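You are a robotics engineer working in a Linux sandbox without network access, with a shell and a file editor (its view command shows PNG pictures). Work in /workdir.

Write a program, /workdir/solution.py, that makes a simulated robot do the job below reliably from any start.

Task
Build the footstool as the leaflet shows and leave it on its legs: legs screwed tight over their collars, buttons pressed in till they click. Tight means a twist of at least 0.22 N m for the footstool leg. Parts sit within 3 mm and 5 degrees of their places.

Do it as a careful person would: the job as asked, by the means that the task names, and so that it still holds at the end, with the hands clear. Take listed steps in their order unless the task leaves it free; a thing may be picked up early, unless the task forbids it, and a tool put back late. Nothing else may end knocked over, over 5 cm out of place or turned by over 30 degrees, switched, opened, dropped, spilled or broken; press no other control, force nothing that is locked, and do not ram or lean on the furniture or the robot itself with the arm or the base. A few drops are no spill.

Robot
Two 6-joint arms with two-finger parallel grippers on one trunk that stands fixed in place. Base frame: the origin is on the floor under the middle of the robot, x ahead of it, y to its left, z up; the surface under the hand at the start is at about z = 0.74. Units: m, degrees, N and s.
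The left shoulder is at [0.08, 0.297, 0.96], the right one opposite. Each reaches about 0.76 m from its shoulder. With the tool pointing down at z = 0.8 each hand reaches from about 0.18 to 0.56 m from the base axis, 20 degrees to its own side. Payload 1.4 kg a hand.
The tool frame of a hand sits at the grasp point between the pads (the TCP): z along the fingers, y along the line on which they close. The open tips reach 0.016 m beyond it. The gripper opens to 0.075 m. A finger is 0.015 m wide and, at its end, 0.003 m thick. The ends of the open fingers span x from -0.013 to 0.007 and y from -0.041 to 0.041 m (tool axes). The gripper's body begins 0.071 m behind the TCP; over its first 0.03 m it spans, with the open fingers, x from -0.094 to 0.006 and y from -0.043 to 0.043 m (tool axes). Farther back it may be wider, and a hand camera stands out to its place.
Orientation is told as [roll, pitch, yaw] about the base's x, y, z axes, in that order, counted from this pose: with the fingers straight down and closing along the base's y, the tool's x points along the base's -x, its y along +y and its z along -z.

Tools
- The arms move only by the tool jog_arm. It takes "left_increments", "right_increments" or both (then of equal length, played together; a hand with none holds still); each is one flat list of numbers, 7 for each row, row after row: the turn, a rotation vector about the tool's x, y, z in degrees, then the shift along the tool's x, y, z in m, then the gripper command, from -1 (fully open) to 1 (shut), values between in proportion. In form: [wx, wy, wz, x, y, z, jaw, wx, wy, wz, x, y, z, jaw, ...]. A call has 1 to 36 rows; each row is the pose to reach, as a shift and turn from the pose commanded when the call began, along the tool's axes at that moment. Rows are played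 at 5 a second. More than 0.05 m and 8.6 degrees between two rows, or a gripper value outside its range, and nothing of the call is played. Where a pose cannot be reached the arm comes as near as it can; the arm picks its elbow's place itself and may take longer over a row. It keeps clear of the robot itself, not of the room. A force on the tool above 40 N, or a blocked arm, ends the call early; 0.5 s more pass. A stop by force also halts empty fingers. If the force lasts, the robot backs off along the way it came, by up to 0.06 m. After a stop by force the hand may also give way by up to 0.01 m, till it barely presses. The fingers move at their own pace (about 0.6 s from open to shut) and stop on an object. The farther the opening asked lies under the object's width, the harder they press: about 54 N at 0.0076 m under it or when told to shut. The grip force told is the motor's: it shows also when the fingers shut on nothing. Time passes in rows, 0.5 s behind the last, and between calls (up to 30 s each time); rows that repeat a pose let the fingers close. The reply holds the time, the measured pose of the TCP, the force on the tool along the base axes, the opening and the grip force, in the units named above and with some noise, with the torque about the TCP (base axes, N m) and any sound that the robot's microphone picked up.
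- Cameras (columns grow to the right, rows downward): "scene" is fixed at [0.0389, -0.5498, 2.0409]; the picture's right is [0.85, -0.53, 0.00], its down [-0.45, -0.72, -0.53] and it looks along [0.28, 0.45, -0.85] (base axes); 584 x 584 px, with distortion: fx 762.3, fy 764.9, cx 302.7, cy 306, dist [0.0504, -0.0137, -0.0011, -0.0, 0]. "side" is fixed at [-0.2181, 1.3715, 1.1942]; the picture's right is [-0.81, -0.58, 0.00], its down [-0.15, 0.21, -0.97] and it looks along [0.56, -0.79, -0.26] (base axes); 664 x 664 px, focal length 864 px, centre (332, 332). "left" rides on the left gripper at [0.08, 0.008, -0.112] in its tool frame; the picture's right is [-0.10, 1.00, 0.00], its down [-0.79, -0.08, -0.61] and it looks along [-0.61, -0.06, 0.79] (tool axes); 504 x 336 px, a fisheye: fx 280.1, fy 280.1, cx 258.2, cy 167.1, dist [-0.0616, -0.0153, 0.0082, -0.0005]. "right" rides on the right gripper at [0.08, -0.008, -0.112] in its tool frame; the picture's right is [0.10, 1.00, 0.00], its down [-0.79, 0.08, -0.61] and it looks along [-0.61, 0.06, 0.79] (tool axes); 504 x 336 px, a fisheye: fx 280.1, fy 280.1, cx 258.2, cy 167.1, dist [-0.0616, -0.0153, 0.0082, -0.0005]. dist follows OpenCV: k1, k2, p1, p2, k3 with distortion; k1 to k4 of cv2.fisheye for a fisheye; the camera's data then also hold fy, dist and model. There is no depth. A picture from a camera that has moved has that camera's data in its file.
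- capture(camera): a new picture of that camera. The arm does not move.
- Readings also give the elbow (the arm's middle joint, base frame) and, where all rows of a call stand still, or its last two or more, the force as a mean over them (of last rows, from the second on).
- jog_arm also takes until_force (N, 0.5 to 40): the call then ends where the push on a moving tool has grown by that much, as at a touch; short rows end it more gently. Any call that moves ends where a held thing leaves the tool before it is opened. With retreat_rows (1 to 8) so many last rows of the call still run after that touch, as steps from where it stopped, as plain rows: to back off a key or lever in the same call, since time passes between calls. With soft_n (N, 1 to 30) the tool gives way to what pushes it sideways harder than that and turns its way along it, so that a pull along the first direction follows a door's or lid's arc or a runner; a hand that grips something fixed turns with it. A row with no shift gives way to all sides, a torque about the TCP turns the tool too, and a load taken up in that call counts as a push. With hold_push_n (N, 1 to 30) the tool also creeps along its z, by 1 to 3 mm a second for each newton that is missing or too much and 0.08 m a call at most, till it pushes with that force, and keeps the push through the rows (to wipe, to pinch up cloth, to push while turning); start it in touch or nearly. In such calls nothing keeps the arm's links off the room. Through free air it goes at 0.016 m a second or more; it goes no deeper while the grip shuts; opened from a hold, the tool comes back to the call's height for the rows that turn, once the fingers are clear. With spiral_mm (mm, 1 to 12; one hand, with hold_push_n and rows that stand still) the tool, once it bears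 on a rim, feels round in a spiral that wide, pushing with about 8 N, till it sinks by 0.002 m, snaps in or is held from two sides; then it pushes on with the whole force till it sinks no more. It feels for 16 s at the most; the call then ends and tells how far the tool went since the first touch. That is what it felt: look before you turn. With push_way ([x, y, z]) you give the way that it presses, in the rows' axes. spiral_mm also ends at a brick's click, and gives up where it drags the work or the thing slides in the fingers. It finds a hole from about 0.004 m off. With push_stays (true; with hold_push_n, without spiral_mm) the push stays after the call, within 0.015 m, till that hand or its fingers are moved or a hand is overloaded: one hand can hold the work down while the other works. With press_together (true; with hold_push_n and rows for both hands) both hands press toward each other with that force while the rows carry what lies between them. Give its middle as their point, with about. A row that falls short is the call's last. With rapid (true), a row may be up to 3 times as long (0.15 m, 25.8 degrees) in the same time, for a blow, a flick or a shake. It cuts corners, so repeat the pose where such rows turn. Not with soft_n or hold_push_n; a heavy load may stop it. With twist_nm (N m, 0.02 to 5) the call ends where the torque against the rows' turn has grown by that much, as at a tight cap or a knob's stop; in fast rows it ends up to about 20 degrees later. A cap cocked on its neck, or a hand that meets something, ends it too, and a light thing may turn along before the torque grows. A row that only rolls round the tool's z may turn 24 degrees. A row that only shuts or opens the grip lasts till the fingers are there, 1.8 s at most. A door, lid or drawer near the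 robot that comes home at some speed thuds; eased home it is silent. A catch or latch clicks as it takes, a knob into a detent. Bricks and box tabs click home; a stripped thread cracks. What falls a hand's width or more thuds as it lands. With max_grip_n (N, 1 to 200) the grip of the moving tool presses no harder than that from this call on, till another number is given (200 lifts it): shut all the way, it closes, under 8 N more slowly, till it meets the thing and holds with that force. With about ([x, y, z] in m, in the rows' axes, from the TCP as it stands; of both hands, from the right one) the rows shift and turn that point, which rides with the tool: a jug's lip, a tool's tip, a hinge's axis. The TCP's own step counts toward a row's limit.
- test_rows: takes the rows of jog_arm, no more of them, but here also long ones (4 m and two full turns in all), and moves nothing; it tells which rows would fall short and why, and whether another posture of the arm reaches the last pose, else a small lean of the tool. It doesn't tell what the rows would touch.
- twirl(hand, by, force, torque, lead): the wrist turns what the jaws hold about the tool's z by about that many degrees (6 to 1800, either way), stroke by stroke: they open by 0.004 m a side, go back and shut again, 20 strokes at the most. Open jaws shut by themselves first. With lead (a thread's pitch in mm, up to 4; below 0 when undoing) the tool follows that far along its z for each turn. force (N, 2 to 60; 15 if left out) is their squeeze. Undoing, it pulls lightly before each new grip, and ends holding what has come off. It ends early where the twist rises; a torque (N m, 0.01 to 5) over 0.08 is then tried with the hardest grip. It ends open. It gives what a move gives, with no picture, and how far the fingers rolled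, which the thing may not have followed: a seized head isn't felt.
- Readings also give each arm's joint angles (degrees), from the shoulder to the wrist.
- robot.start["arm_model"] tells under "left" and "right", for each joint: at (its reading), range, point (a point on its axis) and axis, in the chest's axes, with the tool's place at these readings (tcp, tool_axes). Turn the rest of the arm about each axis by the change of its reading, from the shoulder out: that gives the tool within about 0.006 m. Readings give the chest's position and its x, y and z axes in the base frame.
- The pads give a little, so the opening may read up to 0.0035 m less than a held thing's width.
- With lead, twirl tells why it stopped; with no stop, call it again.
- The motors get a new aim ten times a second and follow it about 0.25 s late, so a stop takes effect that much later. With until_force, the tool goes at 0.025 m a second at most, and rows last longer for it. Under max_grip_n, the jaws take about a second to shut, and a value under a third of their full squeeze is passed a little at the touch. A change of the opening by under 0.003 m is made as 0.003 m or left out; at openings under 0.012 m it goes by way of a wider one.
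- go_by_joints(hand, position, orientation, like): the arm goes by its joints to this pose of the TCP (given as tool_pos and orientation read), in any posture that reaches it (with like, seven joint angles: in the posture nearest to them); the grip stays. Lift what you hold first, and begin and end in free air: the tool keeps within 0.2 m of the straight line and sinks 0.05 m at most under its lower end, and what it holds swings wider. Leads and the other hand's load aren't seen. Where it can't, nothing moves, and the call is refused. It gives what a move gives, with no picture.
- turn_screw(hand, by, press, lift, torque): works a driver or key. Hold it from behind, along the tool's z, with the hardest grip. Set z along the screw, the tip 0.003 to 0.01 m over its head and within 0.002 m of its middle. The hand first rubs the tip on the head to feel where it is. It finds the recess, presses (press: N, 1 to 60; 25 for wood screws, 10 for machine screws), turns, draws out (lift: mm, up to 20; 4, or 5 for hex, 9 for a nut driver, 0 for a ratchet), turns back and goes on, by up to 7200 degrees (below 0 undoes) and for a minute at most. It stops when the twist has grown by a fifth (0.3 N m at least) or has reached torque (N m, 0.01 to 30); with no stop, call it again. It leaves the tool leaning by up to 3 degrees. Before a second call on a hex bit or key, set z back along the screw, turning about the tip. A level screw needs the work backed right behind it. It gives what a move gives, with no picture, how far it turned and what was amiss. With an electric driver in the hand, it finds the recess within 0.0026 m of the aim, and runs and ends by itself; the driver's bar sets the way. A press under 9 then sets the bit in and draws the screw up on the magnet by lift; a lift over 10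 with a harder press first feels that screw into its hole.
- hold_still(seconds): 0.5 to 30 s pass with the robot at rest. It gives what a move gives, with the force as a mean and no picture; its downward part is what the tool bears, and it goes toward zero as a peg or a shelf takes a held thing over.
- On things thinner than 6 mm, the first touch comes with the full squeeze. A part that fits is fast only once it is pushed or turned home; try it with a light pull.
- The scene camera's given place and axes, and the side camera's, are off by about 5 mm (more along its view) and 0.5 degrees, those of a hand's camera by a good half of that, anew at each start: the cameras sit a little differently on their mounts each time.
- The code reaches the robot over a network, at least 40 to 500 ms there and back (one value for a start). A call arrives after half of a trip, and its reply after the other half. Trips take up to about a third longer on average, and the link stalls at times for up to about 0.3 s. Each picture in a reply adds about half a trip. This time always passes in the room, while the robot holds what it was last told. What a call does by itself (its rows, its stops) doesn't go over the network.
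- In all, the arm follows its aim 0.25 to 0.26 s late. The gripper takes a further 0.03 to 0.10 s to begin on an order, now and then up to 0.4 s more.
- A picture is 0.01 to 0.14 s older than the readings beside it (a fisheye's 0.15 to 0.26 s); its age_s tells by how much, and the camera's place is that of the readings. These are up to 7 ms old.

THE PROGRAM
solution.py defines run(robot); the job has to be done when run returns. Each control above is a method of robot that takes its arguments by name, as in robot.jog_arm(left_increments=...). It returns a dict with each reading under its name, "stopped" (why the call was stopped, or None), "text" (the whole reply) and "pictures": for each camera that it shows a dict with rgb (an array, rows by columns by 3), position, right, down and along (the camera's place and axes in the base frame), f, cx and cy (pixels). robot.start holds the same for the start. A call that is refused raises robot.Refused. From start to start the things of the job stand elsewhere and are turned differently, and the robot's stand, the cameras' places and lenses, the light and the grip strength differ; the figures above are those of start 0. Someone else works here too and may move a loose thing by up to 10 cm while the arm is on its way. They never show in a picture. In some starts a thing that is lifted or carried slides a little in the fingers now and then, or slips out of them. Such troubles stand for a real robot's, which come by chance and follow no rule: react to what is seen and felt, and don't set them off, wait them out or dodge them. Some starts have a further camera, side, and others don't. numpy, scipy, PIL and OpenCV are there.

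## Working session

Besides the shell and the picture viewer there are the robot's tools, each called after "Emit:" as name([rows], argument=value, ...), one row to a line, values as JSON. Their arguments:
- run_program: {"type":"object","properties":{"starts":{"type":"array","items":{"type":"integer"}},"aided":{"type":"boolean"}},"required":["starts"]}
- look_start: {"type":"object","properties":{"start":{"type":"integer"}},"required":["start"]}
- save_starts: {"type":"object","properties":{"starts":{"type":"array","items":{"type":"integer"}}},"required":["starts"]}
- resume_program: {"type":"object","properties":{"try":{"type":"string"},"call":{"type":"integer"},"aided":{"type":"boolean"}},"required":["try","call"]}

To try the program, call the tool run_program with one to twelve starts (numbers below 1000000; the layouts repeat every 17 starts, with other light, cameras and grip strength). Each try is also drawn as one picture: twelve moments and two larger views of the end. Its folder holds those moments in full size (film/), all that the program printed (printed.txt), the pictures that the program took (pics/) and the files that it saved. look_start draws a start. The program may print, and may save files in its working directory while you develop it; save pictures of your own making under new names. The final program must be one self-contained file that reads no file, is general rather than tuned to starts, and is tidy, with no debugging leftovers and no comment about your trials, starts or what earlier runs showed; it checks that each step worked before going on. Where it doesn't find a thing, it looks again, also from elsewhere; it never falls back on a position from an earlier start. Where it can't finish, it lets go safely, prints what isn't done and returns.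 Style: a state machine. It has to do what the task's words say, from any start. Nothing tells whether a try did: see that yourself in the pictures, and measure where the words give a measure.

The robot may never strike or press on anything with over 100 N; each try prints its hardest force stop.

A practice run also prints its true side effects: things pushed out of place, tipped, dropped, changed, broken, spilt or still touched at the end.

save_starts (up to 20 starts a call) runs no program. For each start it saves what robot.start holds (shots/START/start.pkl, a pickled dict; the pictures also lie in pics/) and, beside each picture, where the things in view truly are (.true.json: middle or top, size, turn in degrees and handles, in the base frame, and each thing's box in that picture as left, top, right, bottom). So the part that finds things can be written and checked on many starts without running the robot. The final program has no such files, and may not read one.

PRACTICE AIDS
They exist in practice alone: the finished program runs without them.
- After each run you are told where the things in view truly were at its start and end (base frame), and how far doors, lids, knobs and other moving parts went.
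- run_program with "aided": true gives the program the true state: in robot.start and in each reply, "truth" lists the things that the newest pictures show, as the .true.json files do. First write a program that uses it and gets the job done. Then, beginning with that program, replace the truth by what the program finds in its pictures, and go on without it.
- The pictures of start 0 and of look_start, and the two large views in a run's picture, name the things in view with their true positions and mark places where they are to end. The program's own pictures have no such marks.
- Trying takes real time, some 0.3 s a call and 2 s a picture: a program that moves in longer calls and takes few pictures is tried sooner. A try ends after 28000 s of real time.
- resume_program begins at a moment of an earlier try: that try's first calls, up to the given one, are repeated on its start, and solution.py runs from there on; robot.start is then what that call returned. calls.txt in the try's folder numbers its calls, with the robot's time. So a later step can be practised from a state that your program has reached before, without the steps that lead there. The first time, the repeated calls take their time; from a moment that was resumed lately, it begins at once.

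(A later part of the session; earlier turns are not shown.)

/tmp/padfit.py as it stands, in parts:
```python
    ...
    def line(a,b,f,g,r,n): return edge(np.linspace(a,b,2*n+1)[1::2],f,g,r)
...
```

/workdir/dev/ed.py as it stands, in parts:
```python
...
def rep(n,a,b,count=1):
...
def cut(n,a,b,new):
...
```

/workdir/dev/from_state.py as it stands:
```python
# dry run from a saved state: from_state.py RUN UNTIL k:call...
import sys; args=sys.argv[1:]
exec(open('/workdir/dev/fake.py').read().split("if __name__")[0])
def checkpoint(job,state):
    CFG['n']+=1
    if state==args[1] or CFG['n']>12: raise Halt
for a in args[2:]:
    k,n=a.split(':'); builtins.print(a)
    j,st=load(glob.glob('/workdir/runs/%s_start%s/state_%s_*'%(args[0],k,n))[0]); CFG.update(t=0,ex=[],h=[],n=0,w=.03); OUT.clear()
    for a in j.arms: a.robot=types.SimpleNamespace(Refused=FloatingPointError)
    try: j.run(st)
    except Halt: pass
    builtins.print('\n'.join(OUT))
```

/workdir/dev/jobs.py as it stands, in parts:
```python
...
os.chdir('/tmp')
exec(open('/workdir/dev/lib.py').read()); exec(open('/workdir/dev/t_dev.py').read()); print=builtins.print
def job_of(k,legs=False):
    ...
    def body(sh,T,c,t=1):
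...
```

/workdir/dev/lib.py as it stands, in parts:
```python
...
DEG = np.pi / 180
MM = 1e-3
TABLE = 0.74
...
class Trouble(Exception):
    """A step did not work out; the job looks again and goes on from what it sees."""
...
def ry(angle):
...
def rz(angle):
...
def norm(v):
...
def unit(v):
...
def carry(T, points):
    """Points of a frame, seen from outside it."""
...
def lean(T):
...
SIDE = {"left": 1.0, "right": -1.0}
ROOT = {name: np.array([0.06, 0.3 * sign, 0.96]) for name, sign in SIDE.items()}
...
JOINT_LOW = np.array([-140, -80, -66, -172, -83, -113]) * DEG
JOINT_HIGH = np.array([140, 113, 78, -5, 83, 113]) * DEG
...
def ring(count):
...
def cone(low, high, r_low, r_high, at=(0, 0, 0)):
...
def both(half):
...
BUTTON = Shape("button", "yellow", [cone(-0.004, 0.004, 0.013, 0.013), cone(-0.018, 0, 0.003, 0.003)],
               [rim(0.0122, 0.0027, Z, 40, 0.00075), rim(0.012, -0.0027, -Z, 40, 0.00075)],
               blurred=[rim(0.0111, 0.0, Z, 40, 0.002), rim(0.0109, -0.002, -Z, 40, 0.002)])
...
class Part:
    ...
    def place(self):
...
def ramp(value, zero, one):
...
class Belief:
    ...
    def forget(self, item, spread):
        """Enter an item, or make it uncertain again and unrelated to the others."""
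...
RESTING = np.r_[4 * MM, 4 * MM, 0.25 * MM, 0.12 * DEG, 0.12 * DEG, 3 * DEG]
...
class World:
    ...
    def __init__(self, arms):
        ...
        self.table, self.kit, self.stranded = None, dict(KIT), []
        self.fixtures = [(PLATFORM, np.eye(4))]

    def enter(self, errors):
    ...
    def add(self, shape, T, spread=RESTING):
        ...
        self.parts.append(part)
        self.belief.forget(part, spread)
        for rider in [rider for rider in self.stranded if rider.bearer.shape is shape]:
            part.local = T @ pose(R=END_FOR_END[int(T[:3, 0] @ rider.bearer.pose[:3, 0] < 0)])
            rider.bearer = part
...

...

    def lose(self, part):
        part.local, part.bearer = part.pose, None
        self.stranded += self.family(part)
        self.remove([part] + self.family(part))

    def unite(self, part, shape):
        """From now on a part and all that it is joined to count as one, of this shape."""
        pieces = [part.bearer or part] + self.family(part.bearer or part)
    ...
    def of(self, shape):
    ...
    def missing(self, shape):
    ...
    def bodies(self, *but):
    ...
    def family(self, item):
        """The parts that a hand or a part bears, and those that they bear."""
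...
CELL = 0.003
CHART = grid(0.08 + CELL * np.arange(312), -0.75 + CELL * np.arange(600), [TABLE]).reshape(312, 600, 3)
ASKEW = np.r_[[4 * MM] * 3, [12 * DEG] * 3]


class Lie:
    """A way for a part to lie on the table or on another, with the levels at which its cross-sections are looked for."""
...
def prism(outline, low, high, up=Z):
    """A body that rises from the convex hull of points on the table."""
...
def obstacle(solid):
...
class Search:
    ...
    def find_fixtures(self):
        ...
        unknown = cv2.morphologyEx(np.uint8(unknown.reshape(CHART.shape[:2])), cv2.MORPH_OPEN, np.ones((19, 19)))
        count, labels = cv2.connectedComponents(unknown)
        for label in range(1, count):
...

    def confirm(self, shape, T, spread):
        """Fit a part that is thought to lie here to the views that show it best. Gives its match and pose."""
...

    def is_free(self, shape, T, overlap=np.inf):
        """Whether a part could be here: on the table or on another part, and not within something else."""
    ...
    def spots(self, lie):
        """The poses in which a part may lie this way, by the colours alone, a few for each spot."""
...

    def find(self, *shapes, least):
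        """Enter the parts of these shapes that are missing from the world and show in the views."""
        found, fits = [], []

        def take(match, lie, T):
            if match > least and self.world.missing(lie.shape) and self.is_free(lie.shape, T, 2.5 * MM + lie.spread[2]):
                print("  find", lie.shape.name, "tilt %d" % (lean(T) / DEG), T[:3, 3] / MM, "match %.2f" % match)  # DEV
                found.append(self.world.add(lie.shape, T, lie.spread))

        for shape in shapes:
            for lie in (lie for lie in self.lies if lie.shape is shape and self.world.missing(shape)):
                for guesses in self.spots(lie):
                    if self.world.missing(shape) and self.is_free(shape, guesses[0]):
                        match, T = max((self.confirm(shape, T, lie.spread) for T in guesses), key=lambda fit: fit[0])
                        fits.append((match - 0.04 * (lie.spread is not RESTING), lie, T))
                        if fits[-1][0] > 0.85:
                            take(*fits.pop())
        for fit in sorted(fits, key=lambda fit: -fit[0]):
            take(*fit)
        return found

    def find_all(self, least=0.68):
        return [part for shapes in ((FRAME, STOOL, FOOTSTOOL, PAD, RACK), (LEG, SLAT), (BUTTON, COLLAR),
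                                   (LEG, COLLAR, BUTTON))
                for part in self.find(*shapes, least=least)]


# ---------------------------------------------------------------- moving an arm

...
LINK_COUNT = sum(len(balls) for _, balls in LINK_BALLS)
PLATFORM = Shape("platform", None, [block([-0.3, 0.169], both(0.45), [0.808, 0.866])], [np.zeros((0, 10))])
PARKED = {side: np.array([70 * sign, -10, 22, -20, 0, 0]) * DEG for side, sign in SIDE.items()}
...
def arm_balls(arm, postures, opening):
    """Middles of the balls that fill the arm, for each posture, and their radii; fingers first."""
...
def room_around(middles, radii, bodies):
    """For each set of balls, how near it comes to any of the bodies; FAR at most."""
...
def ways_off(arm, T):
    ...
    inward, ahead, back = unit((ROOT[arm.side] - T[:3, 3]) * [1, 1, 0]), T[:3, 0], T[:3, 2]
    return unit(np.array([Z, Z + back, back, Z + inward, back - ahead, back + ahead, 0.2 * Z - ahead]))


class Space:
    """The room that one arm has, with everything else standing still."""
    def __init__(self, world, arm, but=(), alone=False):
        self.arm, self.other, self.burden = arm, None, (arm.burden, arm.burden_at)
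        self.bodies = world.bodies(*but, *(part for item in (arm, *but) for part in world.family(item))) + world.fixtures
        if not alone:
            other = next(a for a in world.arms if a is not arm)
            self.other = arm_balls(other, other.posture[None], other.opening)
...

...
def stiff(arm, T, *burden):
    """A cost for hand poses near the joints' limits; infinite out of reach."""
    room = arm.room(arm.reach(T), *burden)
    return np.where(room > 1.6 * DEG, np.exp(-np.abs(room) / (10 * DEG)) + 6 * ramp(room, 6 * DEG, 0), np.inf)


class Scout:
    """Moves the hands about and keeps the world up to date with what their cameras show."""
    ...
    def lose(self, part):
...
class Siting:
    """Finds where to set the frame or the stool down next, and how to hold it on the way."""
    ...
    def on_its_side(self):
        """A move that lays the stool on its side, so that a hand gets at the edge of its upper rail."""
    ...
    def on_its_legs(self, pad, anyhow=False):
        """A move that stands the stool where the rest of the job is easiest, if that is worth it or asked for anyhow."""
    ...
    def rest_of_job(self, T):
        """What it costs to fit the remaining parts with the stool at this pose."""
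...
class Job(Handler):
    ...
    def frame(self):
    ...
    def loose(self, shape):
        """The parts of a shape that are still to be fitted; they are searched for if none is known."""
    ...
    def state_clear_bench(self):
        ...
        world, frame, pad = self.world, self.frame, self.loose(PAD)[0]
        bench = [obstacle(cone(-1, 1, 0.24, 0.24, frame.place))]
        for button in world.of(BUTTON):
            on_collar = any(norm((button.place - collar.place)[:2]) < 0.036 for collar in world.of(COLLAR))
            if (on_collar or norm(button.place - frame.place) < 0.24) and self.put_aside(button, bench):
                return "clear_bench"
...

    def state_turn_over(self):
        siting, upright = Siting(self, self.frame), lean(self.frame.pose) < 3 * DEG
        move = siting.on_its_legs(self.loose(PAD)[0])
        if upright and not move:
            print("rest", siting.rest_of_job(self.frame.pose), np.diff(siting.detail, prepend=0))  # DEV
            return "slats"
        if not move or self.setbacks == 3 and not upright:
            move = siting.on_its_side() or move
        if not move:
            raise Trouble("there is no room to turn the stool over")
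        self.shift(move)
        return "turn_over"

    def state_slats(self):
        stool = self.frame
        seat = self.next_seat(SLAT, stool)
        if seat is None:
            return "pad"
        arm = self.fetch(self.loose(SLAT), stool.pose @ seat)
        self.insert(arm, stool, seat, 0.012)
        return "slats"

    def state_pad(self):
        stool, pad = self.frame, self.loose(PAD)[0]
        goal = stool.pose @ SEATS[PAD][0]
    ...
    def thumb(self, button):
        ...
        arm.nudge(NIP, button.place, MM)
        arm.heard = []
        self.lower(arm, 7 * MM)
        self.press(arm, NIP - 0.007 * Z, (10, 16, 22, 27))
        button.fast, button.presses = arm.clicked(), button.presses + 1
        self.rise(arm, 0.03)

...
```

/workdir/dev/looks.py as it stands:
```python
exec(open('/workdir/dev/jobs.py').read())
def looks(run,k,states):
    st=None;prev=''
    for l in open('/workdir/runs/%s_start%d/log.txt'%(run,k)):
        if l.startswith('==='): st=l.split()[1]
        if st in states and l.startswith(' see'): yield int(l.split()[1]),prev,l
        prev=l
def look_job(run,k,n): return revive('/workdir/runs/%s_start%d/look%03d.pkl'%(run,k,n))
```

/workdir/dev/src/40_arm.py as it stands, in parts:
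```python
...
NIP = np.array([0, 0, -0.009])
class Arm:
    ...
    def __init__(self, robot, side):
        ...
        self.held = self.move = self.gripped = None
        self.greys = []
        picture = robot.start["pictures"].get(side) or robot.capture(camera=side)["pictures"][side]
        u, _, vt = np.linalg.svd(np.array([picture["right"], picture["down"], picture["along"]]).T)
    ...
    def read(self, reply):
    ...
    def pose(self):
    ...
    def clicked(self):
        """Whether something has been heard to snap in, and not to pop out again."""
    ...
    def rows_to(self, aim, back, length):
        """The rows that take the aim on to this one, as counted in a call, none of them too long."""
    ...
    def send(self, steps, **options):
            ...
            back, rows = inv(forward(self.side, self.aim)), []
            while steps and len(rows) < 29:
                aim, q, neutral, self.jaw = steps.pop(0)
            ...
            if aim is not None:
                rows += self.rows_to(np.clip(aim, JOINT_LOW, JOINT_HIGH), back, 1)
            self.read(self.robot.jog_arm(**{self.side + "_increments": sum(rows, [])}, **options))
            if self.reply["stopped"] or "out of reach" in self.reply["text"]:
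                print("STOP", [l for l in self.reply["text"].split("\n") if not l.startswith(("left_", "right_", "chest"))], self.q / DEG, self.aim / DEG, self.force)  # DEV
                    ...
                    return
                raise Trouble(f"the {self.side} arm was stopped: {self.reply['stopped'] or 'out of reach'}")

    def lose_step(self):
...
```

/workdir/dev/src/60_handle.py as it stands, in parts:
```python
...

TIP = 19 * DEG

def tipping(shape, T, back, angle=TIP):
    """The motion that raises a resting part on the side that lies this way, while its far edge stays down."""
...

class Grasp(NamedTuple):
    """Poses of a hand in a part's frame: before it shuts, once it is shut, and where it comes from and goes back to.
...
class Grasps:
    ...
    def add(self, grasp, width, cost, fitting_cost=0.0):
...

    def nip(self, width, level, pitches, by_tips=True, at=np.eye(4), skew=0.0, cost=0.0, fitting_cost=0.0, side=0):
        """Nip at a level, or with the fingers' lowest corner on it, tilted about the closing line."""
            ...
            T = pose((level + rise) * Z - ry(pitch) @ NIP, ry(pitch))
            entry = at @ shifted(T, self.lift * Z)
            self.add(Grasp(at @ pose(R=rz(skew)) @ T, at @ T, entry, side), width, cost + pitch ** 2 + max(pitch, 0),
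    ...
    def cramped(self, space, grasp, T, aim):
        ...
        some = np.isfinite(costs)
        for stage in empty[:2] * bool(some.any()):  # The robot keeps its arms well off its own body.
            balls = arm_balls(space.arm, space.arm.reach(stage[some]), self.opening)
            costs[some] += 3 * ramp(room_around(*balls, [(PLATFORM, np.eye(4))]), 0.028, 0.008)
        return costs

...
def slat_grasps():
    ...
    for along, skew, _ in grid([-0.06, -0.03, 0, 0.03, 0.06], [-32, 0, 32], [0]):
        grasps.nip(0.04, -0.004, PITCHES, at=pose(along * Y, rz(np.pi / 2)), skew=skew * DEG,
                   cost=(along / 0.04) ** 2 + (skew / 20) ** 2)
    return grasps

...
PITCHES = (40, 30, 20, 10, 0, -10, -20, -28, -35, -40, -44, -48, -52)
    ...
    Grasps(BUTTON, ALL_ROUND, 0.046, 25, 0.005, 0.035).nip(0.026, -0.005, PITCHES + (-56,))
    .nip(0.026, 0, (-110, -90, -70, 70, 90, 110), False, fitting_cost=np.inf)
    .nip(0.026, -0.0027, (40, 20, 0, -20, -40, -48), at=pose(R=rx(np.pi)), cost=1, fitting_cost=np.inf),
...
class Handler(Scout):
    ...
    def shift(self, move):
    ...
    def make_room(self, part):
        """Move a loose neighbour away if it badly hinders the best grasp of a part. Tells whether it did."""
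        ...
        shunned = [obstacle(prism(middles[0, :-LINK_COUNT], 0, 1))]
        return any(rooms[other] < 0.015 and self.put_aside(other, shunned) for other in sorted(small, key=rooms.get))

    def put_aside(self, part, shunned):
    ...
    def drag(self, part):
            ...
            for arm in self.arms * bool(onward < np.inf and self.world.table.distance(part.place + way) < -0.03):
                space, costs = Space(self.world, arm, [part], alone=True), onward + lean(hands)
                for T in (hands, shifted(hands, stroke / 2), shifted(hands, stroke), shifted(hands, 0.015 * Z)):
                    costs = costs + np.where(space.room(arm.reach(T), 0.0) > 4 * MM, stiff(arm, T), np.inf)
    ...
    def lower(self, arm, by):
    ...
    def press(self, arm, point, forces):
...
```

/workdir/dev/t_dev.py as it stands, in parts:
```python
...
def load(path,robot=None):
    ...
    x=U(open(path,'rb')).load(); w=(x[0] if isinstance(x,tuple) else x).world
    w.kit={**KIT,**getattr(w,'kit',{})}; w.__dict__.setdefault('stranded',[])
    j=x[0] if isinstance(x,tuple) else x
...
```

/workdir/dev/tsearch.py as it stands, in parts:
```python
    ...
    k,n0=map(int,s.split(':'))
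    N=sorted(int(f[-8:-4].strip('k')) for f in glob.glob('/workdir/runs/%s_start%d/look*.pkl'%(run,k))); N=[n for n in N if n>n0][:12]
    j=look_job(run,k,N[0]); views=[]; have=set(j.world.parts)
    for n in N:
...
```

```bash
cd /workdir/dev; python - <<'E'
from ed import *
# settle after easing
rep('40','len(rows) < 29','len(rows) < 27')
rep('40','''                rows += self.rows_to(np.clip(aim, JOINT_LOW, JOINT_HIGH), back, 1)
''','''                rows += self.rows_to(np.clip(aim, JOINT_LOW, JOINT_HIGH), back, 1)
                rows += rows[-1:] * 2
''')
# E
rep('40','''        self.greys = []
''','''        self.greys, self.stops = [], []
''')
rep('40','''                    return
                raise Trouble(f"the {self.side} arm was stopped''','''                    return
                self.stops += [self.q] * ("left the tool" not in str(self.reply["stopped"]))
                raise Trouble(f"the {self.side} arm was stopped''')
rep('55','''    """A cost for hand poses near the joints' limits; infinite out of reach."""
    room = arm.room(arm.reach(T), *burden)
    return np.where(room > 1.6 * DEG, np.exp(-np.abs(room) / (10 * DEG)) + 6 * ramp(room, 6 * DEG, 0), np.inf)
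''','''    """A cost for hand poses near the joints' limits or near where the arm was stopped; infinite out of reach."""
    postures = arm.reach(T)
    room = arm.room(postures, *burden)
    stopped = sum(1.5 * ramp(norm((postures - q)[..., :5]), 30 * DEG, 10 * DEG) for q in arm.stops)
    return np.where(room > 1.6 * DEG, np.exp(-np.abs(room) / (10 * DEG)) + 6 * ramp(room, 6 * DEG, 0) + stopped, np.inf)
''')
rep('50','block([-0.3, 0.169], both(0.45), [0.808, 0.866])','block([-0.3, 0.175], both(0.456), [0.808, 0.866])')
rep('50','''    return unit(np.array([Z, Z + back, back, Z + inward, back - ahead, back + ahead, 0.2 * Z - ahead]))
''','''    return unit(np.array([Z, Z + back, back, Z + inward, back - ahead, back + ahead, 0.2 * Z - ahead,
                          0.3 * Z + X, 0.3 * Z + SIDE[arm.side] * Y]))
''')
rep('60','''        for stage in empty[:2] * bool(some.any()):  # The robot keeps its arms well off its own body.
            balls = arm_balls(space.arm, space.arm.reach(stage[some]), self.opening)
            costs[some] += 3 * ramp(room_around(*balls, [(PLATFORM, np.eye(4))]), 0.028, 0.008)
''','''        for stage in empty[:2] * bool(some.any()):
            costs[some] += huddled(space.arm, stage[some], self.opening)
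''')
rep('55','''class Scout:''','''def huddled(arm, T, opening):
    """A cost for hand poses near the robot's own body, which it keeps its arms well off."""
    room = room_around(*arm_balls(arm, np.nan_to_num(arm.reach(T)), opening), [(PLATFORM, np.eye(4))])
    return 3 * ramp(room, 0.024, 0.004)


class Scout:''')
rep('60','''                space, costs = Space(self.world, arm, [part], alone=True), onward + lean(hands)
''','''                space, costs = Space(self.world, arm, [part], alone=True), onward + lean(hands) + 2 * huddled(arm, hands, 0.0)
''')
rep('90','''        bench = [obstacle(cone(-1, 1, 0.24, 0.24, frame.place))]
''','''        bench = [obstacle(cone(-1, 1, 0.24, 0.24, frame.place))]
        if self.setbacks > self.PATIENCE // 2:
            return "collars"
''')
# F
rep('30','''        self.fixtures = [(PLATFORM, np.eye(4))]
''','''        self.fixtures, self.unsafe = [(PLATFORM, np.eye(4))], {}
''')
rep('30','''        self.belief.forget(part, spread)
        for rider in''','''        self.belief.forget(part, spread)
        self.unsafe.pop(shape, None)
        for rider in''')
rep('30','''    def lose(self, part):
        part.local, part.bearer = part.pose, None
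''','''    def lose(self, part):
        """Strike a part out. Till a large one is found again, the room where it may lie is kept clear of."""
        part.local, part.bearer = part.pose, None
        reach, height = part.shape.radius + 0.02, min(1.25 * np.ptp(part.shape.corners[:, 2]), 0.205)
        if part.shape.radius > 0.15:
            self.unsafe[part.shape] = obstacle(cone(0, TABLE + height, reach, reach, part.place * [1, 1, 0]))
''')
rep('50','''        self.bodies = world.bodies(*but, *(part for item in (arm, *but) for part in world.family(item))) + world.fixtures
''','''        self.bodies = world.bodies(*but, *(part for item in (arm, *but) for part in world.family(item)))
        self.bodies += [*world.fixtures, *world.unsafe.values()]
''')
rep('t_dev.py',"w.__dict__.setdefault('stranded',[])","w.__dict__.setdefault('stranded',[]); w.__dict__.setdefault('unsafe',{}); [a.__dict__.setdefault('stops',[]) for a in w.arms]")
# tipping moves up front
s=open('src/60_handle.py').read()
i=s.index('TIP = 19'); j=s.index('class Grasp(')
block=s[i:j]
open('src/60_handle.py','w').write(s[:i]+s[j:])
rep('35','''ASKEW = np.r_[[4 * MM] * 3, [12 * DEG] * 3]


''','''ASKEW = np.r_[[4 * MM] * 3, [12 * DEG] * 3]
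PROPPED = np.r_[[8 * MM] * 3, [3 * DEG] * 3]
'''+block)
cut('35','''    def find(self, *shapes, least):''','''    def find_all''','''    def find(self, *shapes, least):
        """Enter the parts of these shapes that are missing from the world and show in the views."""
        found, fits = [], []

        def take(match, shape, T, spread):
            if match > least and self.world.missing(shape) and self.is_free(shape, T, 2.5 * MM + spread[2]):
                print("  find", shape.name, "tilt %d" % (lean(T) / DEG), T[:3, 3] / MM, "match %.2f" % match)  # DEV
                found.append(self.world.add(shape, T, spread))

        def weigh(shape, guesses, spread):
            if self.world.missing(shape) and self.is_free(shape, guesses[0]):
                match, T = max((self.confirm(shape, T, spread) for T in guesses), key=lambda fit: fit[0])
                fits.append((match - 0.04 * (spread is not RESTING), shape, T, spread))
                if fits[-1][0] > 0.85:
                    take(*fits.pop())
                fits.sort(key=lambda fit: -fit[0])

        for shape in shapes:
            for lie in (lie for lie in self.lies if lie.shape is shape and self.world.missing(shape)):
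                for guesses in self.spots(lie):
                    weigh(shape, guesses, lie.spread)
        for _, shape, T, _ in [fit for fit in fits if fit[1] in self.world.unsafe][:2]:  # It may have fallen on something.
            weigh(shape, np.vstack([tipping(shape, T, ring(8), angle * DEG) @ T for angle in (5, 11)]), PROPPED)
        for fit in fits:
            take(*fit)
        return found

''')
E
bash build.sh t_dev.py; timeout 500 python tsearch.py 031 32:917 2>&1 | tail; bash lg.sh 031 32 905 960 nudge | cut -c1-170 | head -30
```

```text
32:917 926 18.4s ['stool']
32:917 929 18.5s ['stool']
32:917 932 16.8s ['stool']
32:917 935 17.9s ['stool']
32:917 938 17.2s ['stool']
32:917 942 18.0s ['stool']
32:917 945 17.0s ['stool']
32:917 948 18.1s ['stool']
32:917 951 17.7s ['stool']
32:917 954 17.1s ['stool']
 see 908 l [-0.46 0.72 -0.] 
 see 912 r [-1.46 1.25 -0.29] 
 see 916 l [0.79 0.18 0.32] !rac:0.07/-1 !but:0.00/-1 !but:0.00/-1
 see 920 r [0.64 -0.42 0.21] !but:0.15/-1
 see 923 r [0.35 0.46 0.45] !but:0.15/-1
 see 926 r [-0.39 0.39 -0.48] 
 see 929 r [0.2 0.28 0.76] !but:0.15/-1
 see 932 r [-0.6 -0.44 -0.69] 
 see 935 r [-0.03 -0.43 0.1] !but:0.43/-1
 see 938 r [0.01 -0.16 -0.07] !but:0.10/-1
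 see 942 l [-0.72 -0.56 0.19] !but:0.15/-1
 see 945 l [-0.14 -0.01 -0.25] !but:0.38/-1
 found again pad at [0.411, 0.498, 0.772]
 see 948 l [2.84 -2. 0.92] sla:0.66/60
 see 951 l [-0.54 1.64 -0.76] 
 found again pad at [0.405, 0.5, 0.773]
 see 954 l [-1.97 -1.23 -0.79] !sla:0.55/-1
 see 958 r [0. 0.58 0.54] !but:0.12/-1
```

```bash
cd /workdir/dev; grep -n "lost sight\|^===" ../runs/031_start32/log.txt | tail -22 | head -14 | cut -c1-120; sed -i 's/views=\[\]; have=set(j.world.parts)/views=[]; have=set(j.world.parts); j.world.unsafe.update({sh:0 for sh in KIT if sh.radius>.15 and j.world.missing(sh)})/' tsearch.py; sed -i 's/if n>n0\]\[:12\]/if n>n0][:int(os.environ.get("NV",12))]/' tsearch.py; NV=4 timeout 500 python tsearch.py 031 32:917 2>&1 | tail
```

```text
215:=== draw_near call 337 t 510 cpu 27
216:=== legs call 338 t 512 cpu 28
239:=== legs call 370 t 551 cpu 30
256:=== legs call 425 t 660 cpu 31
291:=== legs call 480 t 740 cpu 34
308:=== legs call 538 t 856 cpu 35
386:=== legs call 646 t 1052 cpu 40
412:=== legs call 691 t 1115 cpu 42
428:=== legs call 745 t 1225 cpu 43
479:=== legs call 808 t 1327 cpu 45
495:=== legs call 863 t 1436 cpu 47
496:=== turn_over call 864 t 1438 cpu 47
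510:=== turn_over call 892 t 1492 cpu 51
521:=== turn_over call 903 t 1524 cpu 65
  find stool tilt 173 [485.92  16.44 763.59] match 0.85
32:917 923 19.3s []
```

```bash
cd /workdir/dev; sed -n 496,530p ../runs/031_start32/log.txt | cut -c1-200
```

```text
=== turn_over call 864 t 1438 cpu 47
shift stool at [0.384, 0.163, 0.752] left cost 2.9 pitch 170 [ 0.44 -0.01  0.84] 23
 see 867 l [-0.08  0.39  0.1 ] 
  nudge [  0.29  -1.46 -28.35]
grasp miss [-0.04 -1.03  0.08]
grip 0.0399 58.4
lifted [-4.79  0.94 29.47  0.69  1.5  -0.11] [  0.4  -0.2 -12.1] 0.0399 0.0399
 see 874 l [ 0.06 -0.11 -0.03] sto:0.98/0
seen [-5.12  0.27 28.51  0.07  1.15  0.08]
 see 878 l [ 0.03 -0.04  0.4 ] sto:0.99/1
put down [ 2.32 -2.83  0.6  -0.6  -0.99 -0.35] [ 0.5  0.3 -7.7]
let down 13 [ 2.19 -1.02 -1.02  1.1   0.46  0.66] [-0.1  0.2  2. ]
 see 891 l [-0.1  -0.28  0.09] 
released [ 0.29  1.82 -0.07 -0.24 -0.04  0.64] 
=== turn_over call 892 t 1492 cpu 51
shift stool at [0.443, -0.007, 0.841] left cost 10.4 pitch 90 [0.49 0.16 0.89] 23
 see 895 l [ 0.17 -0.   -0.66] 
  nudge [  2.11  -6.77 -22.29]
  nudge [  1.14  -1.77 -20.69]
  nudge [  0.87   0.44 -20.71]
grasp miss [ 0.6   1.04 -0.34]
grip 0.0248 57.8
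  eased [ 46.38  53.1  -62.62]
STOP ['time: 1523.2', "left joints allow a turn about the tool's z of: [180.0, -50.0]", 'stopped in row 10 (left hand): the held thing left the tool; the commanded pose is now the measured one'] [-41.
turn_over: the left arm was stopped: stopped in row 10 (left hand): the held thing left the tool; the commanded pose is now the measured one
=== turn_over call 903 t 1524 cpu 65
lost sight of the stool at [0.466, -0.015, 0.907]
 see 908 l [-0.46  0.72 -0.  ] 
 see 912 r [-1.46  1.25 -0.29] 
 see 916 l [0.79 0.18 0.32] !rac:0.07/-1 !but:0.00/-1 !but:0.00/-1
 see 920 r [ 0.64 -0.42  0.21] !but:0.15/-1
 see 923 r [0.35 0.46 0.45] !but:0.15/-1
 see 926 r [-0.39  0.39 -0.48] 
 see 929 r [0.2  0.28 0.76] !but:0.15/-1
 see 932 r [-0.6  -0.44 -0.69] 
```

```bash
cd /workdir/dev; cat tplan.py; grep -n "^===\|^fetch\|^shift\|^drag\|: " ../runs/031_start36/log.txt | grep -v "see \|STOP\|stroke" | cut -c1-150 | awk 'NR<=22 || NR>55' | head -70
```

```text
exec(open('/workdir/dev/looks.py').read())
ims=[]
for s in sys.argv[2:]:
    k,n=s.split(':')
    j,st=load(glob.glob('/workdir/runs/%s_start%s/state_%s_*'%(sys.argv[1],k,n))[0])
    im=plan_view(j); cv2.putText(im,s+' '+st,(4,14),0,.5,(0,0,255)); ims.append(im)
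sheet(ims,3)
1:=== survey call 1 t 1 cpu 1
23:=== clear_bench call 55 t 105 cpu 12
24:shift button at [0.434, 0.141, 0.758] left cost 1.9 pitch 0 [0.34 0.63 0.75] -135
39:=== clear_bench call 80 t 145 cpu 14
40:shift button at [0.489, -0.193, 0.766] right cost 2.1 pitch 0 [ 0.4  -0.22  0.75] 135
57:=== clear_bench call 107 t 184 cpu 15
58:shift slat at [0.347, 0.226, 0.746] left cost 0.9 pitch 28 [0.39 0.7  0.8 ] -162
71:=== clear_bench call 130 t 226 cpu 17
72:shift slat at [0.358, 0.415, 0.746] left cost 7.5 pitch 52 [0.44 0.77 0.8 ] -162
77:clear_bench: the fingers missed the slat at [0.358, 0.415, 0.746]
78:=== clear_bench call 138 t 238 cpu 17
79:shift slat at [0.358, 0.415, 0.746] left cost 8.7 pitch 52 [0.44 0.77 0.8 ] -162
86:clear_bench: the fingers missed the slat at [0.386, 0.42, 0.746]
87:=== clear_bench call 150 t 254 cpu 18
88:=== collars call 154 t 259 cpu 18
89:fetch collar at [0.562, 0.115, 0.744] left cost 2.5 pitch 35 False
108:=== collars call 183 t 301 cpu 19
109:fetch collar at [0.549, 0.01, 0.744] left cost 1.1 pitch 28 False
129:=== collars call 212 t 342 cpu 21
130:fetch collar at [0.636, -0.108, 0.744] right cost 3.0 pitch 40 [0.38 0.14 0.74]
143:fetch collar at [0.38, 0.138, 0.744] left cost 0.4 pitch 28 False
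164:=== collars call 267 t 435 cpu 24
521:turn_over: there is no room to turn the stool over
522:=== turn_over call 1014 t 1709 cpu 51
523:turn_over: there is no room to turn the stool over
524:=== turn_over call 1015 t 1711 cpu 51
525:turn_over: there is no room to turn the stool over
526:=== turn_over call 1016 t 1713 cpu 52
527:turn_over: there is no room to turn the stool over
528:=== turn_over call 1017 t 1714 cpu 52
529:turn_over: there is no room to turn the stool over
530:Not done: standing the stool up, laying the slats in, fitting the pad, pressing the buttons in
```

```bash
cd /workdir/dev; python tplan.py 031 36:130 36:150 36:1014 28:55 30:55 29:55 2>&1 | tail -3; ls ../runs/ | grep 031
```

```text
    j,st=load(glob.glob('/workdir/runs/%s_start%s/state_%s_*'%(sys.argv[1],k,n))[0])
              ~~~~~~~~~~~~~~~~~~~~~~~~~~~~~~~~~~~~~~~~~~~~~~~~~~~~~~~~~~~~~~~~~~^^^
IndexError: list index out of range
031_start20
031_start28
031_start30
031_start32
031_start33
031_start34
031_start36
031_start39
031_start40
031_start42
031_start43
031_start46
```

```bash
cd /workdir/dev; ls ../runs/031_start30/state_* | sed 's/.*state_//' | sort -n | tail -3;  ls ../runs/031_start46/state_* | sed 's/.*state_//' | sort -n | tail -2; L30=$(ls ../runs/031_start30/state_* | sed 's/.*state_//;s/_.*//' | sort -n | tail -1); L46=$(ls ../runs/031_start46/state_* | sed 's/.*state_//;s/_.*//' | sort -n | tail -1); python tplan.py 031 36:130 36:150 36:1014 28:55 30:$L30 46:$L46 2>&1 | tail -3
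```

```text
1633_2954.7.pkl
1652_2992.3.pkl
1670_3027.7.pkl
1726_2812.0.pkl
1745_2845.6.pkl
```

View /workdir/view/a.png

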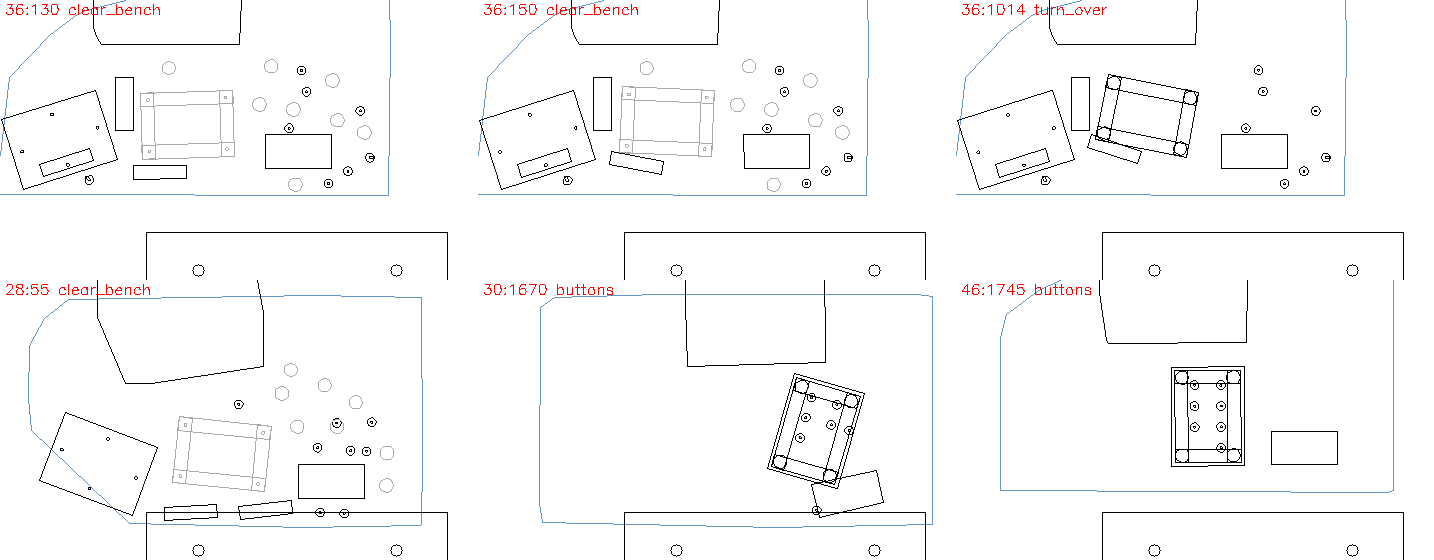

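```bash
cd /workdir/dev; cat > /tmp/fx.py <<'E'
exec(open('/workdir/dev/looks.py').read())
for d in sorted(glob.glob('/workdir/runs/03[01]_*')+glob.glob('/workdir/runs/029_*')):
    F=sorted(glob.glob(d+'/state_*'),key=lambda f:int(f.split('_')[-2]))
    if len(F)<2: continue
    j,s=load(F[1])
    if len(j.world.fixtures)!=2: builtins.print(d[-11:],[(np.round(s.corners[s.corners[:,2]<.75].min(0)[:2],3),np.round(np.ptp(s.corners[s.corners[:,2]<.75],axis=0)[:2],3)) for s,_ in j.world.fixtures[1:]])
E
python /tmp/fx.py; ls ../runs/031_start36/film | head -20
```

```text
030_start17 [(array([0.66, 0.72]), array([0.06, 0.06])), (array([0.71, 0.13]), array([0.21, 0.46]))]
030_start18 [(array([0.49, 0.76]), array([0.07, 0.05])), (array([ 0.62, -0.06]), array([0.26, 0.43]))]
030_start31 [(array([ 0.7 , -0.19]), array([0.23, 0.43])), (array([0.77, 0.44]), array([0.06, 0.21]))]
031_start34 [(array([0.66, 0.72]), array([0.07, 0.06])), (array([0.71, 0.13]), array([0.21, 0.46]))]
031_start36 [(array([0.48, 0.49]), array([0.07, 0.05])), (array([0.75, 0.17]), array([0.21, 0.45]))]
00_0s.png
01_50s.png
02_112s.png
03_158s.png
04_250s.png
05_393s.png
06_608s.png
07_789s.png
08_971s.png
09_1135s.png
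10_1398s.png
11_1719s.png
```

```bash
cd /workdir/dev; cat > /tmp/rch.py <<'E'
exec(open('/workdir/dev/looks.py').read())
for j in (job_of(12),load(glob.glob('/workdir/runs/031_start46/state_55_*')[0])[0]):
  b=max(j.world.of(BUTTON),key=lambda b:b.place[0]); a=j.arms[0]; print(b, [ (p,np.round(norm(p.place-b.place),3)) for p in j.world.parts if 0<norm(p.place-b.place)<.13])
  u=unit((b.place-ROOT['right'])*[1,1,0]); yaw=np.arctan2(u[1],u[0]); d0=norm((b.place-ROOT['right'])[:2]); print(d0)
  for roll in (0,20,30,40,50):
    row=[]
    for pitch in (-52,-56,-60,-64,-68):
        R=rz(yaw)@ry(pitch*DEG)@rz(roll*DEG)
        ds=np.arange(.66,.78,.001); P=(ROOT['right']*[1,1,0]+ds[:,None]*u+(TABLE+.022)*Z)
        T=pose(P-R@NIP,R); c=stiff(a,T); ok=np.isfinite(c)
        m,r=arm_balls(a,a.reach(T[ok][-1:]),.046); h=(m[0,:,2]-r-TABLE)/MM
        row.append('%d: %.3f f%.0f b%.0f'%(pitch,ds[ok][-1],h[:46].min(),h[46:].min()))
    print(roll,row)
E
python /tmp/rch.py; grep -n "drag" ../runs/0[23]*_start{12,29,46}/log.txt | cut -c1-170 | head -20
```

```text
button at [0.748, -0.194, 0.759] [(button at [0.697, -0.212, 0.758], np.float64(0.054))]
0.6963402429176577
0 ['-52: 0.708 f13 b14', '-56: 0.721 f13 b3', '-60: 0.732 f13 b-8', '-64: 0.741 f13 b-19', '-68: 0.750 f13 b-29']
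20 ['-52: 0.710 f6 b16', '-56: 0.722 f6 b5', '-60: 0.733 f6 b-6', '-64: 0.742 f6 b-16', '-68: 0.750 f6 b-27']
30 ['-52: 0.711 f3 b20', '-56: 0.723 f3 b9', '-60: 0.734 f3 b-1', '-64: 0.743 f3 b-12', '-68: 0.751 f2 b-22']
40 ['-52: 0.714 f1 b26', '-56: 0.725 f1 b16', '-60: 0.735 f0 b5', '-64: 0.744 f-0 b-5', '-68: 0.751 f-0 b-15']
50 ['-52: 0.716 f-1 b34', '-56: 0.727 f-1 b24', '-60: 0.737 f-2 b14', '-64: 0.746 f-2 b4', '-68: 0.752 f-3 b-6']
button at [0.748, -0.194, 0.758] [(button at [0.696, -0.211, 0.758], np.float64(0.054))]
0.6958217305316421
0 ['-52: 0.709 f13 b14', '-56: 0.721 f13 b3', '-60: 0.732 f13 b-8', '-64: 0.742 f13 b-19', '-68: 0.751 f13 b-29']
20 ['-52: 0.710 f6 b16', '-56: 0.722 f6 b5', '-60: 0.733 f6 b-6', '-64: 0.743 f6 b-16', '-68: 0.751 f6 b-27']
30 ['-52: 0.712 f3 b20', '-56: 0.724 f3 b9', '-60: 0.734 f3 b-1', '-64: 0.744 f3 b-12', '-68: 0.751 f2 b-22']
40 ['-52: 0.714 f1 b26', '-56: 0.726 f1 b16', '-60: 0.736 f0 b5', '-64: 0.745 f-0 b-5', '-68: 0.752 f-0 b-15']
50 ['-52: 0.717 f-1 b34', '-56: 0.728 f-1 b24', '-60: 0.738 f-2 b14', '-64: 0.746 f-2 b4', '-68: 0.753 f-3 b-6']
../runs/031_start46/log.txt:936:drag button at [0.729, -0.029, 0.757] right cost 3.4 pitch 62 [-0.02 -0.01  0.  ]
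../runs/031_start46/log.txt:959:drag button at [0.721, -0.035, 0.752] right cost 3.2 pitch 62 [-0.04 -0.02  0.  ]
../runs/031_start46/log.txt:967:drag button at [0.733, -0.02, 0.753] right cost 7.5 pitch 62 [-0.1  -0.06  0.  ]
../runs/031_start46/log.txt:976:drag button at [0.729, -0.039, 0.754] right cost 3.4 pitch 62 [-0.06 -0.04  0.  ]
../runs/031_start46/log.txt:985:drag button at [0.736, -0.045, 0.753] right cost 3.8 pitch 62 [-0.06 -0.04  0.  ]
../runs/031_start46/log.txt:994:drag button at [0.731, -0.039, 0.754] right cost 3.3 pitch 62 [-0.06 -0.04  0.  ]
../runs/031_start46/log.txt:1003:drag button at [0.733, -0.038, 0.754] right cost 3.4 pitch 62 [-0.06 -0.04  0.  ]
../runs/031_start46/log.txt:1012:drag button at [0.734, -0.037, 0.753] right cost 3.4 pitch 62 [-0.06 -0.04  0.  ]
```

```bash
cd /workdir/dev; python - <<'E'
from ed import *
cut('35','''        count, labels = cv2.connectedComponents(unknown)''','''    def confirm''','''        _, labels, stats, _ = cv2.connectedComponentsWithStats(unknown)
        for label in 1 + np.flatnonzero(stats[1:, cv2.CC_STAT_AREA] * CELL ** 2 > 0.02):
            solid = prism(CHART[labels == label], TABLE, TABLE + 0.3, Z + 0.3 * X)
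            if all(solid.distance(part.place) > 0 for part in self.world.parts):
                self.world.fixtures.append(obstacle(solid))

''')
cut('60','''    def nip(''','''            entry = at''','''    def nip(self, width, level, pitches, by_tips=True, at=np.eye(4), skew=0, roll=0, cost=0, fitting_cost=0, side=0):
        """Nip at a level, or with the fingers' lowest corner on it, tilted about the closing line."""
        for pitch in np.array(pitches) * DEG:
            rise, R = by_tips * 0.007 * (np.cos(pitch) + abs(np.sin(pitch))), ry(pitch) @ rz(roll)
            T = pose((level + rise) * Z - R @ NIP, R)
''')
rep('60','''    .nip(0.026, 0, (-110,''','''    .nip(0.0265, 0.003, [-59], False, pose(-0.002 * X), roll=26 * DEG, fitting_cost=np.inf)
    .nip(0.026, 0, (-110,''')
rep('60','''        grasps.nip(0.04, -0.004, PITCHES, at=pose(along * Y, rz(np.pi / 2)), skew=skew * DEG,
                   cost=(along / 0.04) ** 2 + (skew / 20) ** 2)
''','''        grasps.nip(0.04, -0.004, PITCHES, at=pose(along * (0.8 if skew else 1) * Y, rz(np.pi / 2)), skew=skew * DEG,
                   cost=(along / 0.04) ** 2 + (skew / 20) ** 2)
''')
rep('60','''        return any(rooms[other] < 0.015 and self.put_aside(other, shunned) for other in sorted(small, key=rooms.get))
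''','''        return any(self.put_aside(other, shunned) or self.drag(other)
                   for other in sorted(small, key=rooms.get) if rooms[other] < 0.015)
''')
cut('90','''    def state_turn_over''','''    def state_slats''','''    def state_turn_over(self):
        stool = self.frame
        siting, upright = Siting(self, stool), lean(stool.pose) < 3 * DEG
        move = siting.on_its_legs(self.loose(PAD)[0])
        if (move or upright) and self.clear_site(move.stop if move else stool.pose):
            return "turn_over"
        if upright and not move:
            print("rest", siting.rest_of_job(self.frame.pose), np.diff(siting.detail, prepend=0))  # DEV
            return "slats"
        if not move or self.setbacks == 3 and not upright:
            move = siting.on_its_side() or move
        if move:
            self.shift(move)
        elif not self.make_room(stool):
            raise Trouble("there is no room to turn the stool over")
        return "turn_over"

    def clear_site(self, T):
        """Move away a button that the pad would overhang, were the stool to stand here. Tells whether it did."""
        site, around = (prism(carry(T, PAD.corners + by * np.sign(PAD.corners)), 0, 2) for by in (0.05, 0.08))
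        return self.setbacks < 4 and any(self.put_aside(button, [obstacle(around)])
                                         for button in self.world.of(BUTTON) if site.distance(button.place) < 0)

''')
rep('90','''        arm.heard = []
        self.lower(arm, 7 * MM)
        self.press(arm, NIP - 0.007 * Z, (10, 16, 22, 27))
        button.fast, button.presses = arm.clicked(), button.presses + 1
''','''        arm.heard, button.presses = [], button.presses + 1
        self.lower(arm, 7 * MM)
        self.press(arm, NIP - 0.007 * Z, (10, 16, 22, 27))
        button.fast = arm.clicked()
''')
E
bash build.sh t_dev.py; grep -n "^def pad_shape" -A14 src/05_parts.py; cat > /tmp/fx.py <<'E'
exec(open('/workdir/dev/looks.py').read())
A=[]
for d in sorted(glob.glob('/workdir/runs/03[01]_*')+glob.glob('/workdir/runs/02[789]_*')):
    F=sorted(glob.glob(d+'/state_*'),key=lambda f:int(f.split('_')[-2]))
    if len(F)<2: continue
    j,s=load(F[1])
    A+=[(round(cv2.contourArea(cv2.convexHull(np.float32(s.corners[s.corners[:,2]<.75][:,:2]))),3)) for s,_ in j.world.fixtures[1:]]
builtins.print(sorted(A))
E
python /tmp/fx.py; grep -n "^===" ../runs/031_start46/log.txt | awk -F: '$1<936' | tail -1
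```

```text
184:def pad_shape():
185-    """The cover bulges over the level of the holes; its top edges and its corners are well rounded."""
186-    x, y = both(0.1497), both(0.1101)
187-    top, bottom, corners = (block_edges(x, y, [-0.0221, 0.0266], rounding * MM, 0.005) for rounding in (11.3, 1.6, 12.9))
188-    bottom = bottom[np.min(np.abs(bottom[:, :2]) - [x[1], y[1]], 1) < -0.012]
189-    edges = [rows[rows[:, 5] + rows[:, 8] == facing] for rows, facing in ((top, 1), (bottom, -1), (corners, 0))]
190-    solids = [block(x, y, both(PAD_HALF))] + [cone(-PAD_HALF - DOWEL_LENGTH, 0, 0.004, 0.004, at) for at in DOWELS]
191-    return Shape("pad", "yellow", solids, edges + [edges[2] - np.pad(0.012 * Z, (0, 7))],
192-                 grid(np.linspace(-0.0952, 0.0952, 4), both(0.04), [PAD_HALF]))
193-
194-
195-def slab(name, colour, x, y, z, rounding):
196-    return Shape(name, colour, [block(both(x), both(y), both(z))], [block_edges(both(x), both(y), both(z), rounding)])
197-
198-
[0.003, 0.004, 0.004, 0.004, 0.011, 0.072, 0.073, 0.082, 0.082, 0.084, 0.084, 0.087, 0.087, 0.088, 0.089, 0.09, 0.09, 0.091, 0.092, 0.093, 0.096, 0.096, 0.098, 0.099, 0.1, 0.1, 0.1, 0.1, 0.111]
935:=== buttons call 1596 t 2598 cpu 212
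```

```bash
cd /workdir/dev; timeout 200 python from_state.py 031 done 46:1596 2>&1 | cut -c1-150 | tail -8; for f in ../runs/0{27,28,29,30,31}_*/log.txt; do awk -v f=${f:8:11} '/^(fetch|shift)/{w=$2; n=0} /^ see/{n++; c=$2} /^STOP.*left the tool/{printf "%s %s sees-since:%d call %s\n", f, w, n, c}' $f; done | paste -sd';' | fold -w 220
```

```text
46:1596
drag button at [0.729, -0.029, 0.757] right cost 3.4 pitch 62 [-0.02 -0.01  0.  ]
fetch button at [0.707, -0.041, 0.757] right cost 4.1 pitch 56 [ 0.28 -0.09  0.75]
fetch button at [0.275, -0.09, 0.754] left cost 0.9 pitch 10 False
Not done: 1 of the buttons did not click.
030_start17 collar sees-since:2 call 203;030_start22 slat sees-since:1 call 856;030_start22 pad sees-since:2 call 946;030_start24 stool sees-since:1 call 776;030_start29 stool sees-since:2 call 856;031_start20 stool sees
-since:2 call 809;031_start30 leg sees-since:2 call 569;031_start32 stool sees-since:1 call 895;031_start39 button sees-since:4 call 1603;031_start46 button sees-since:2 call 93;031_start46 slat sees-since:2 call 173;031
_start46 collar sees-since:2 call 287;031_start46 slat sees-since:2 call 999
```

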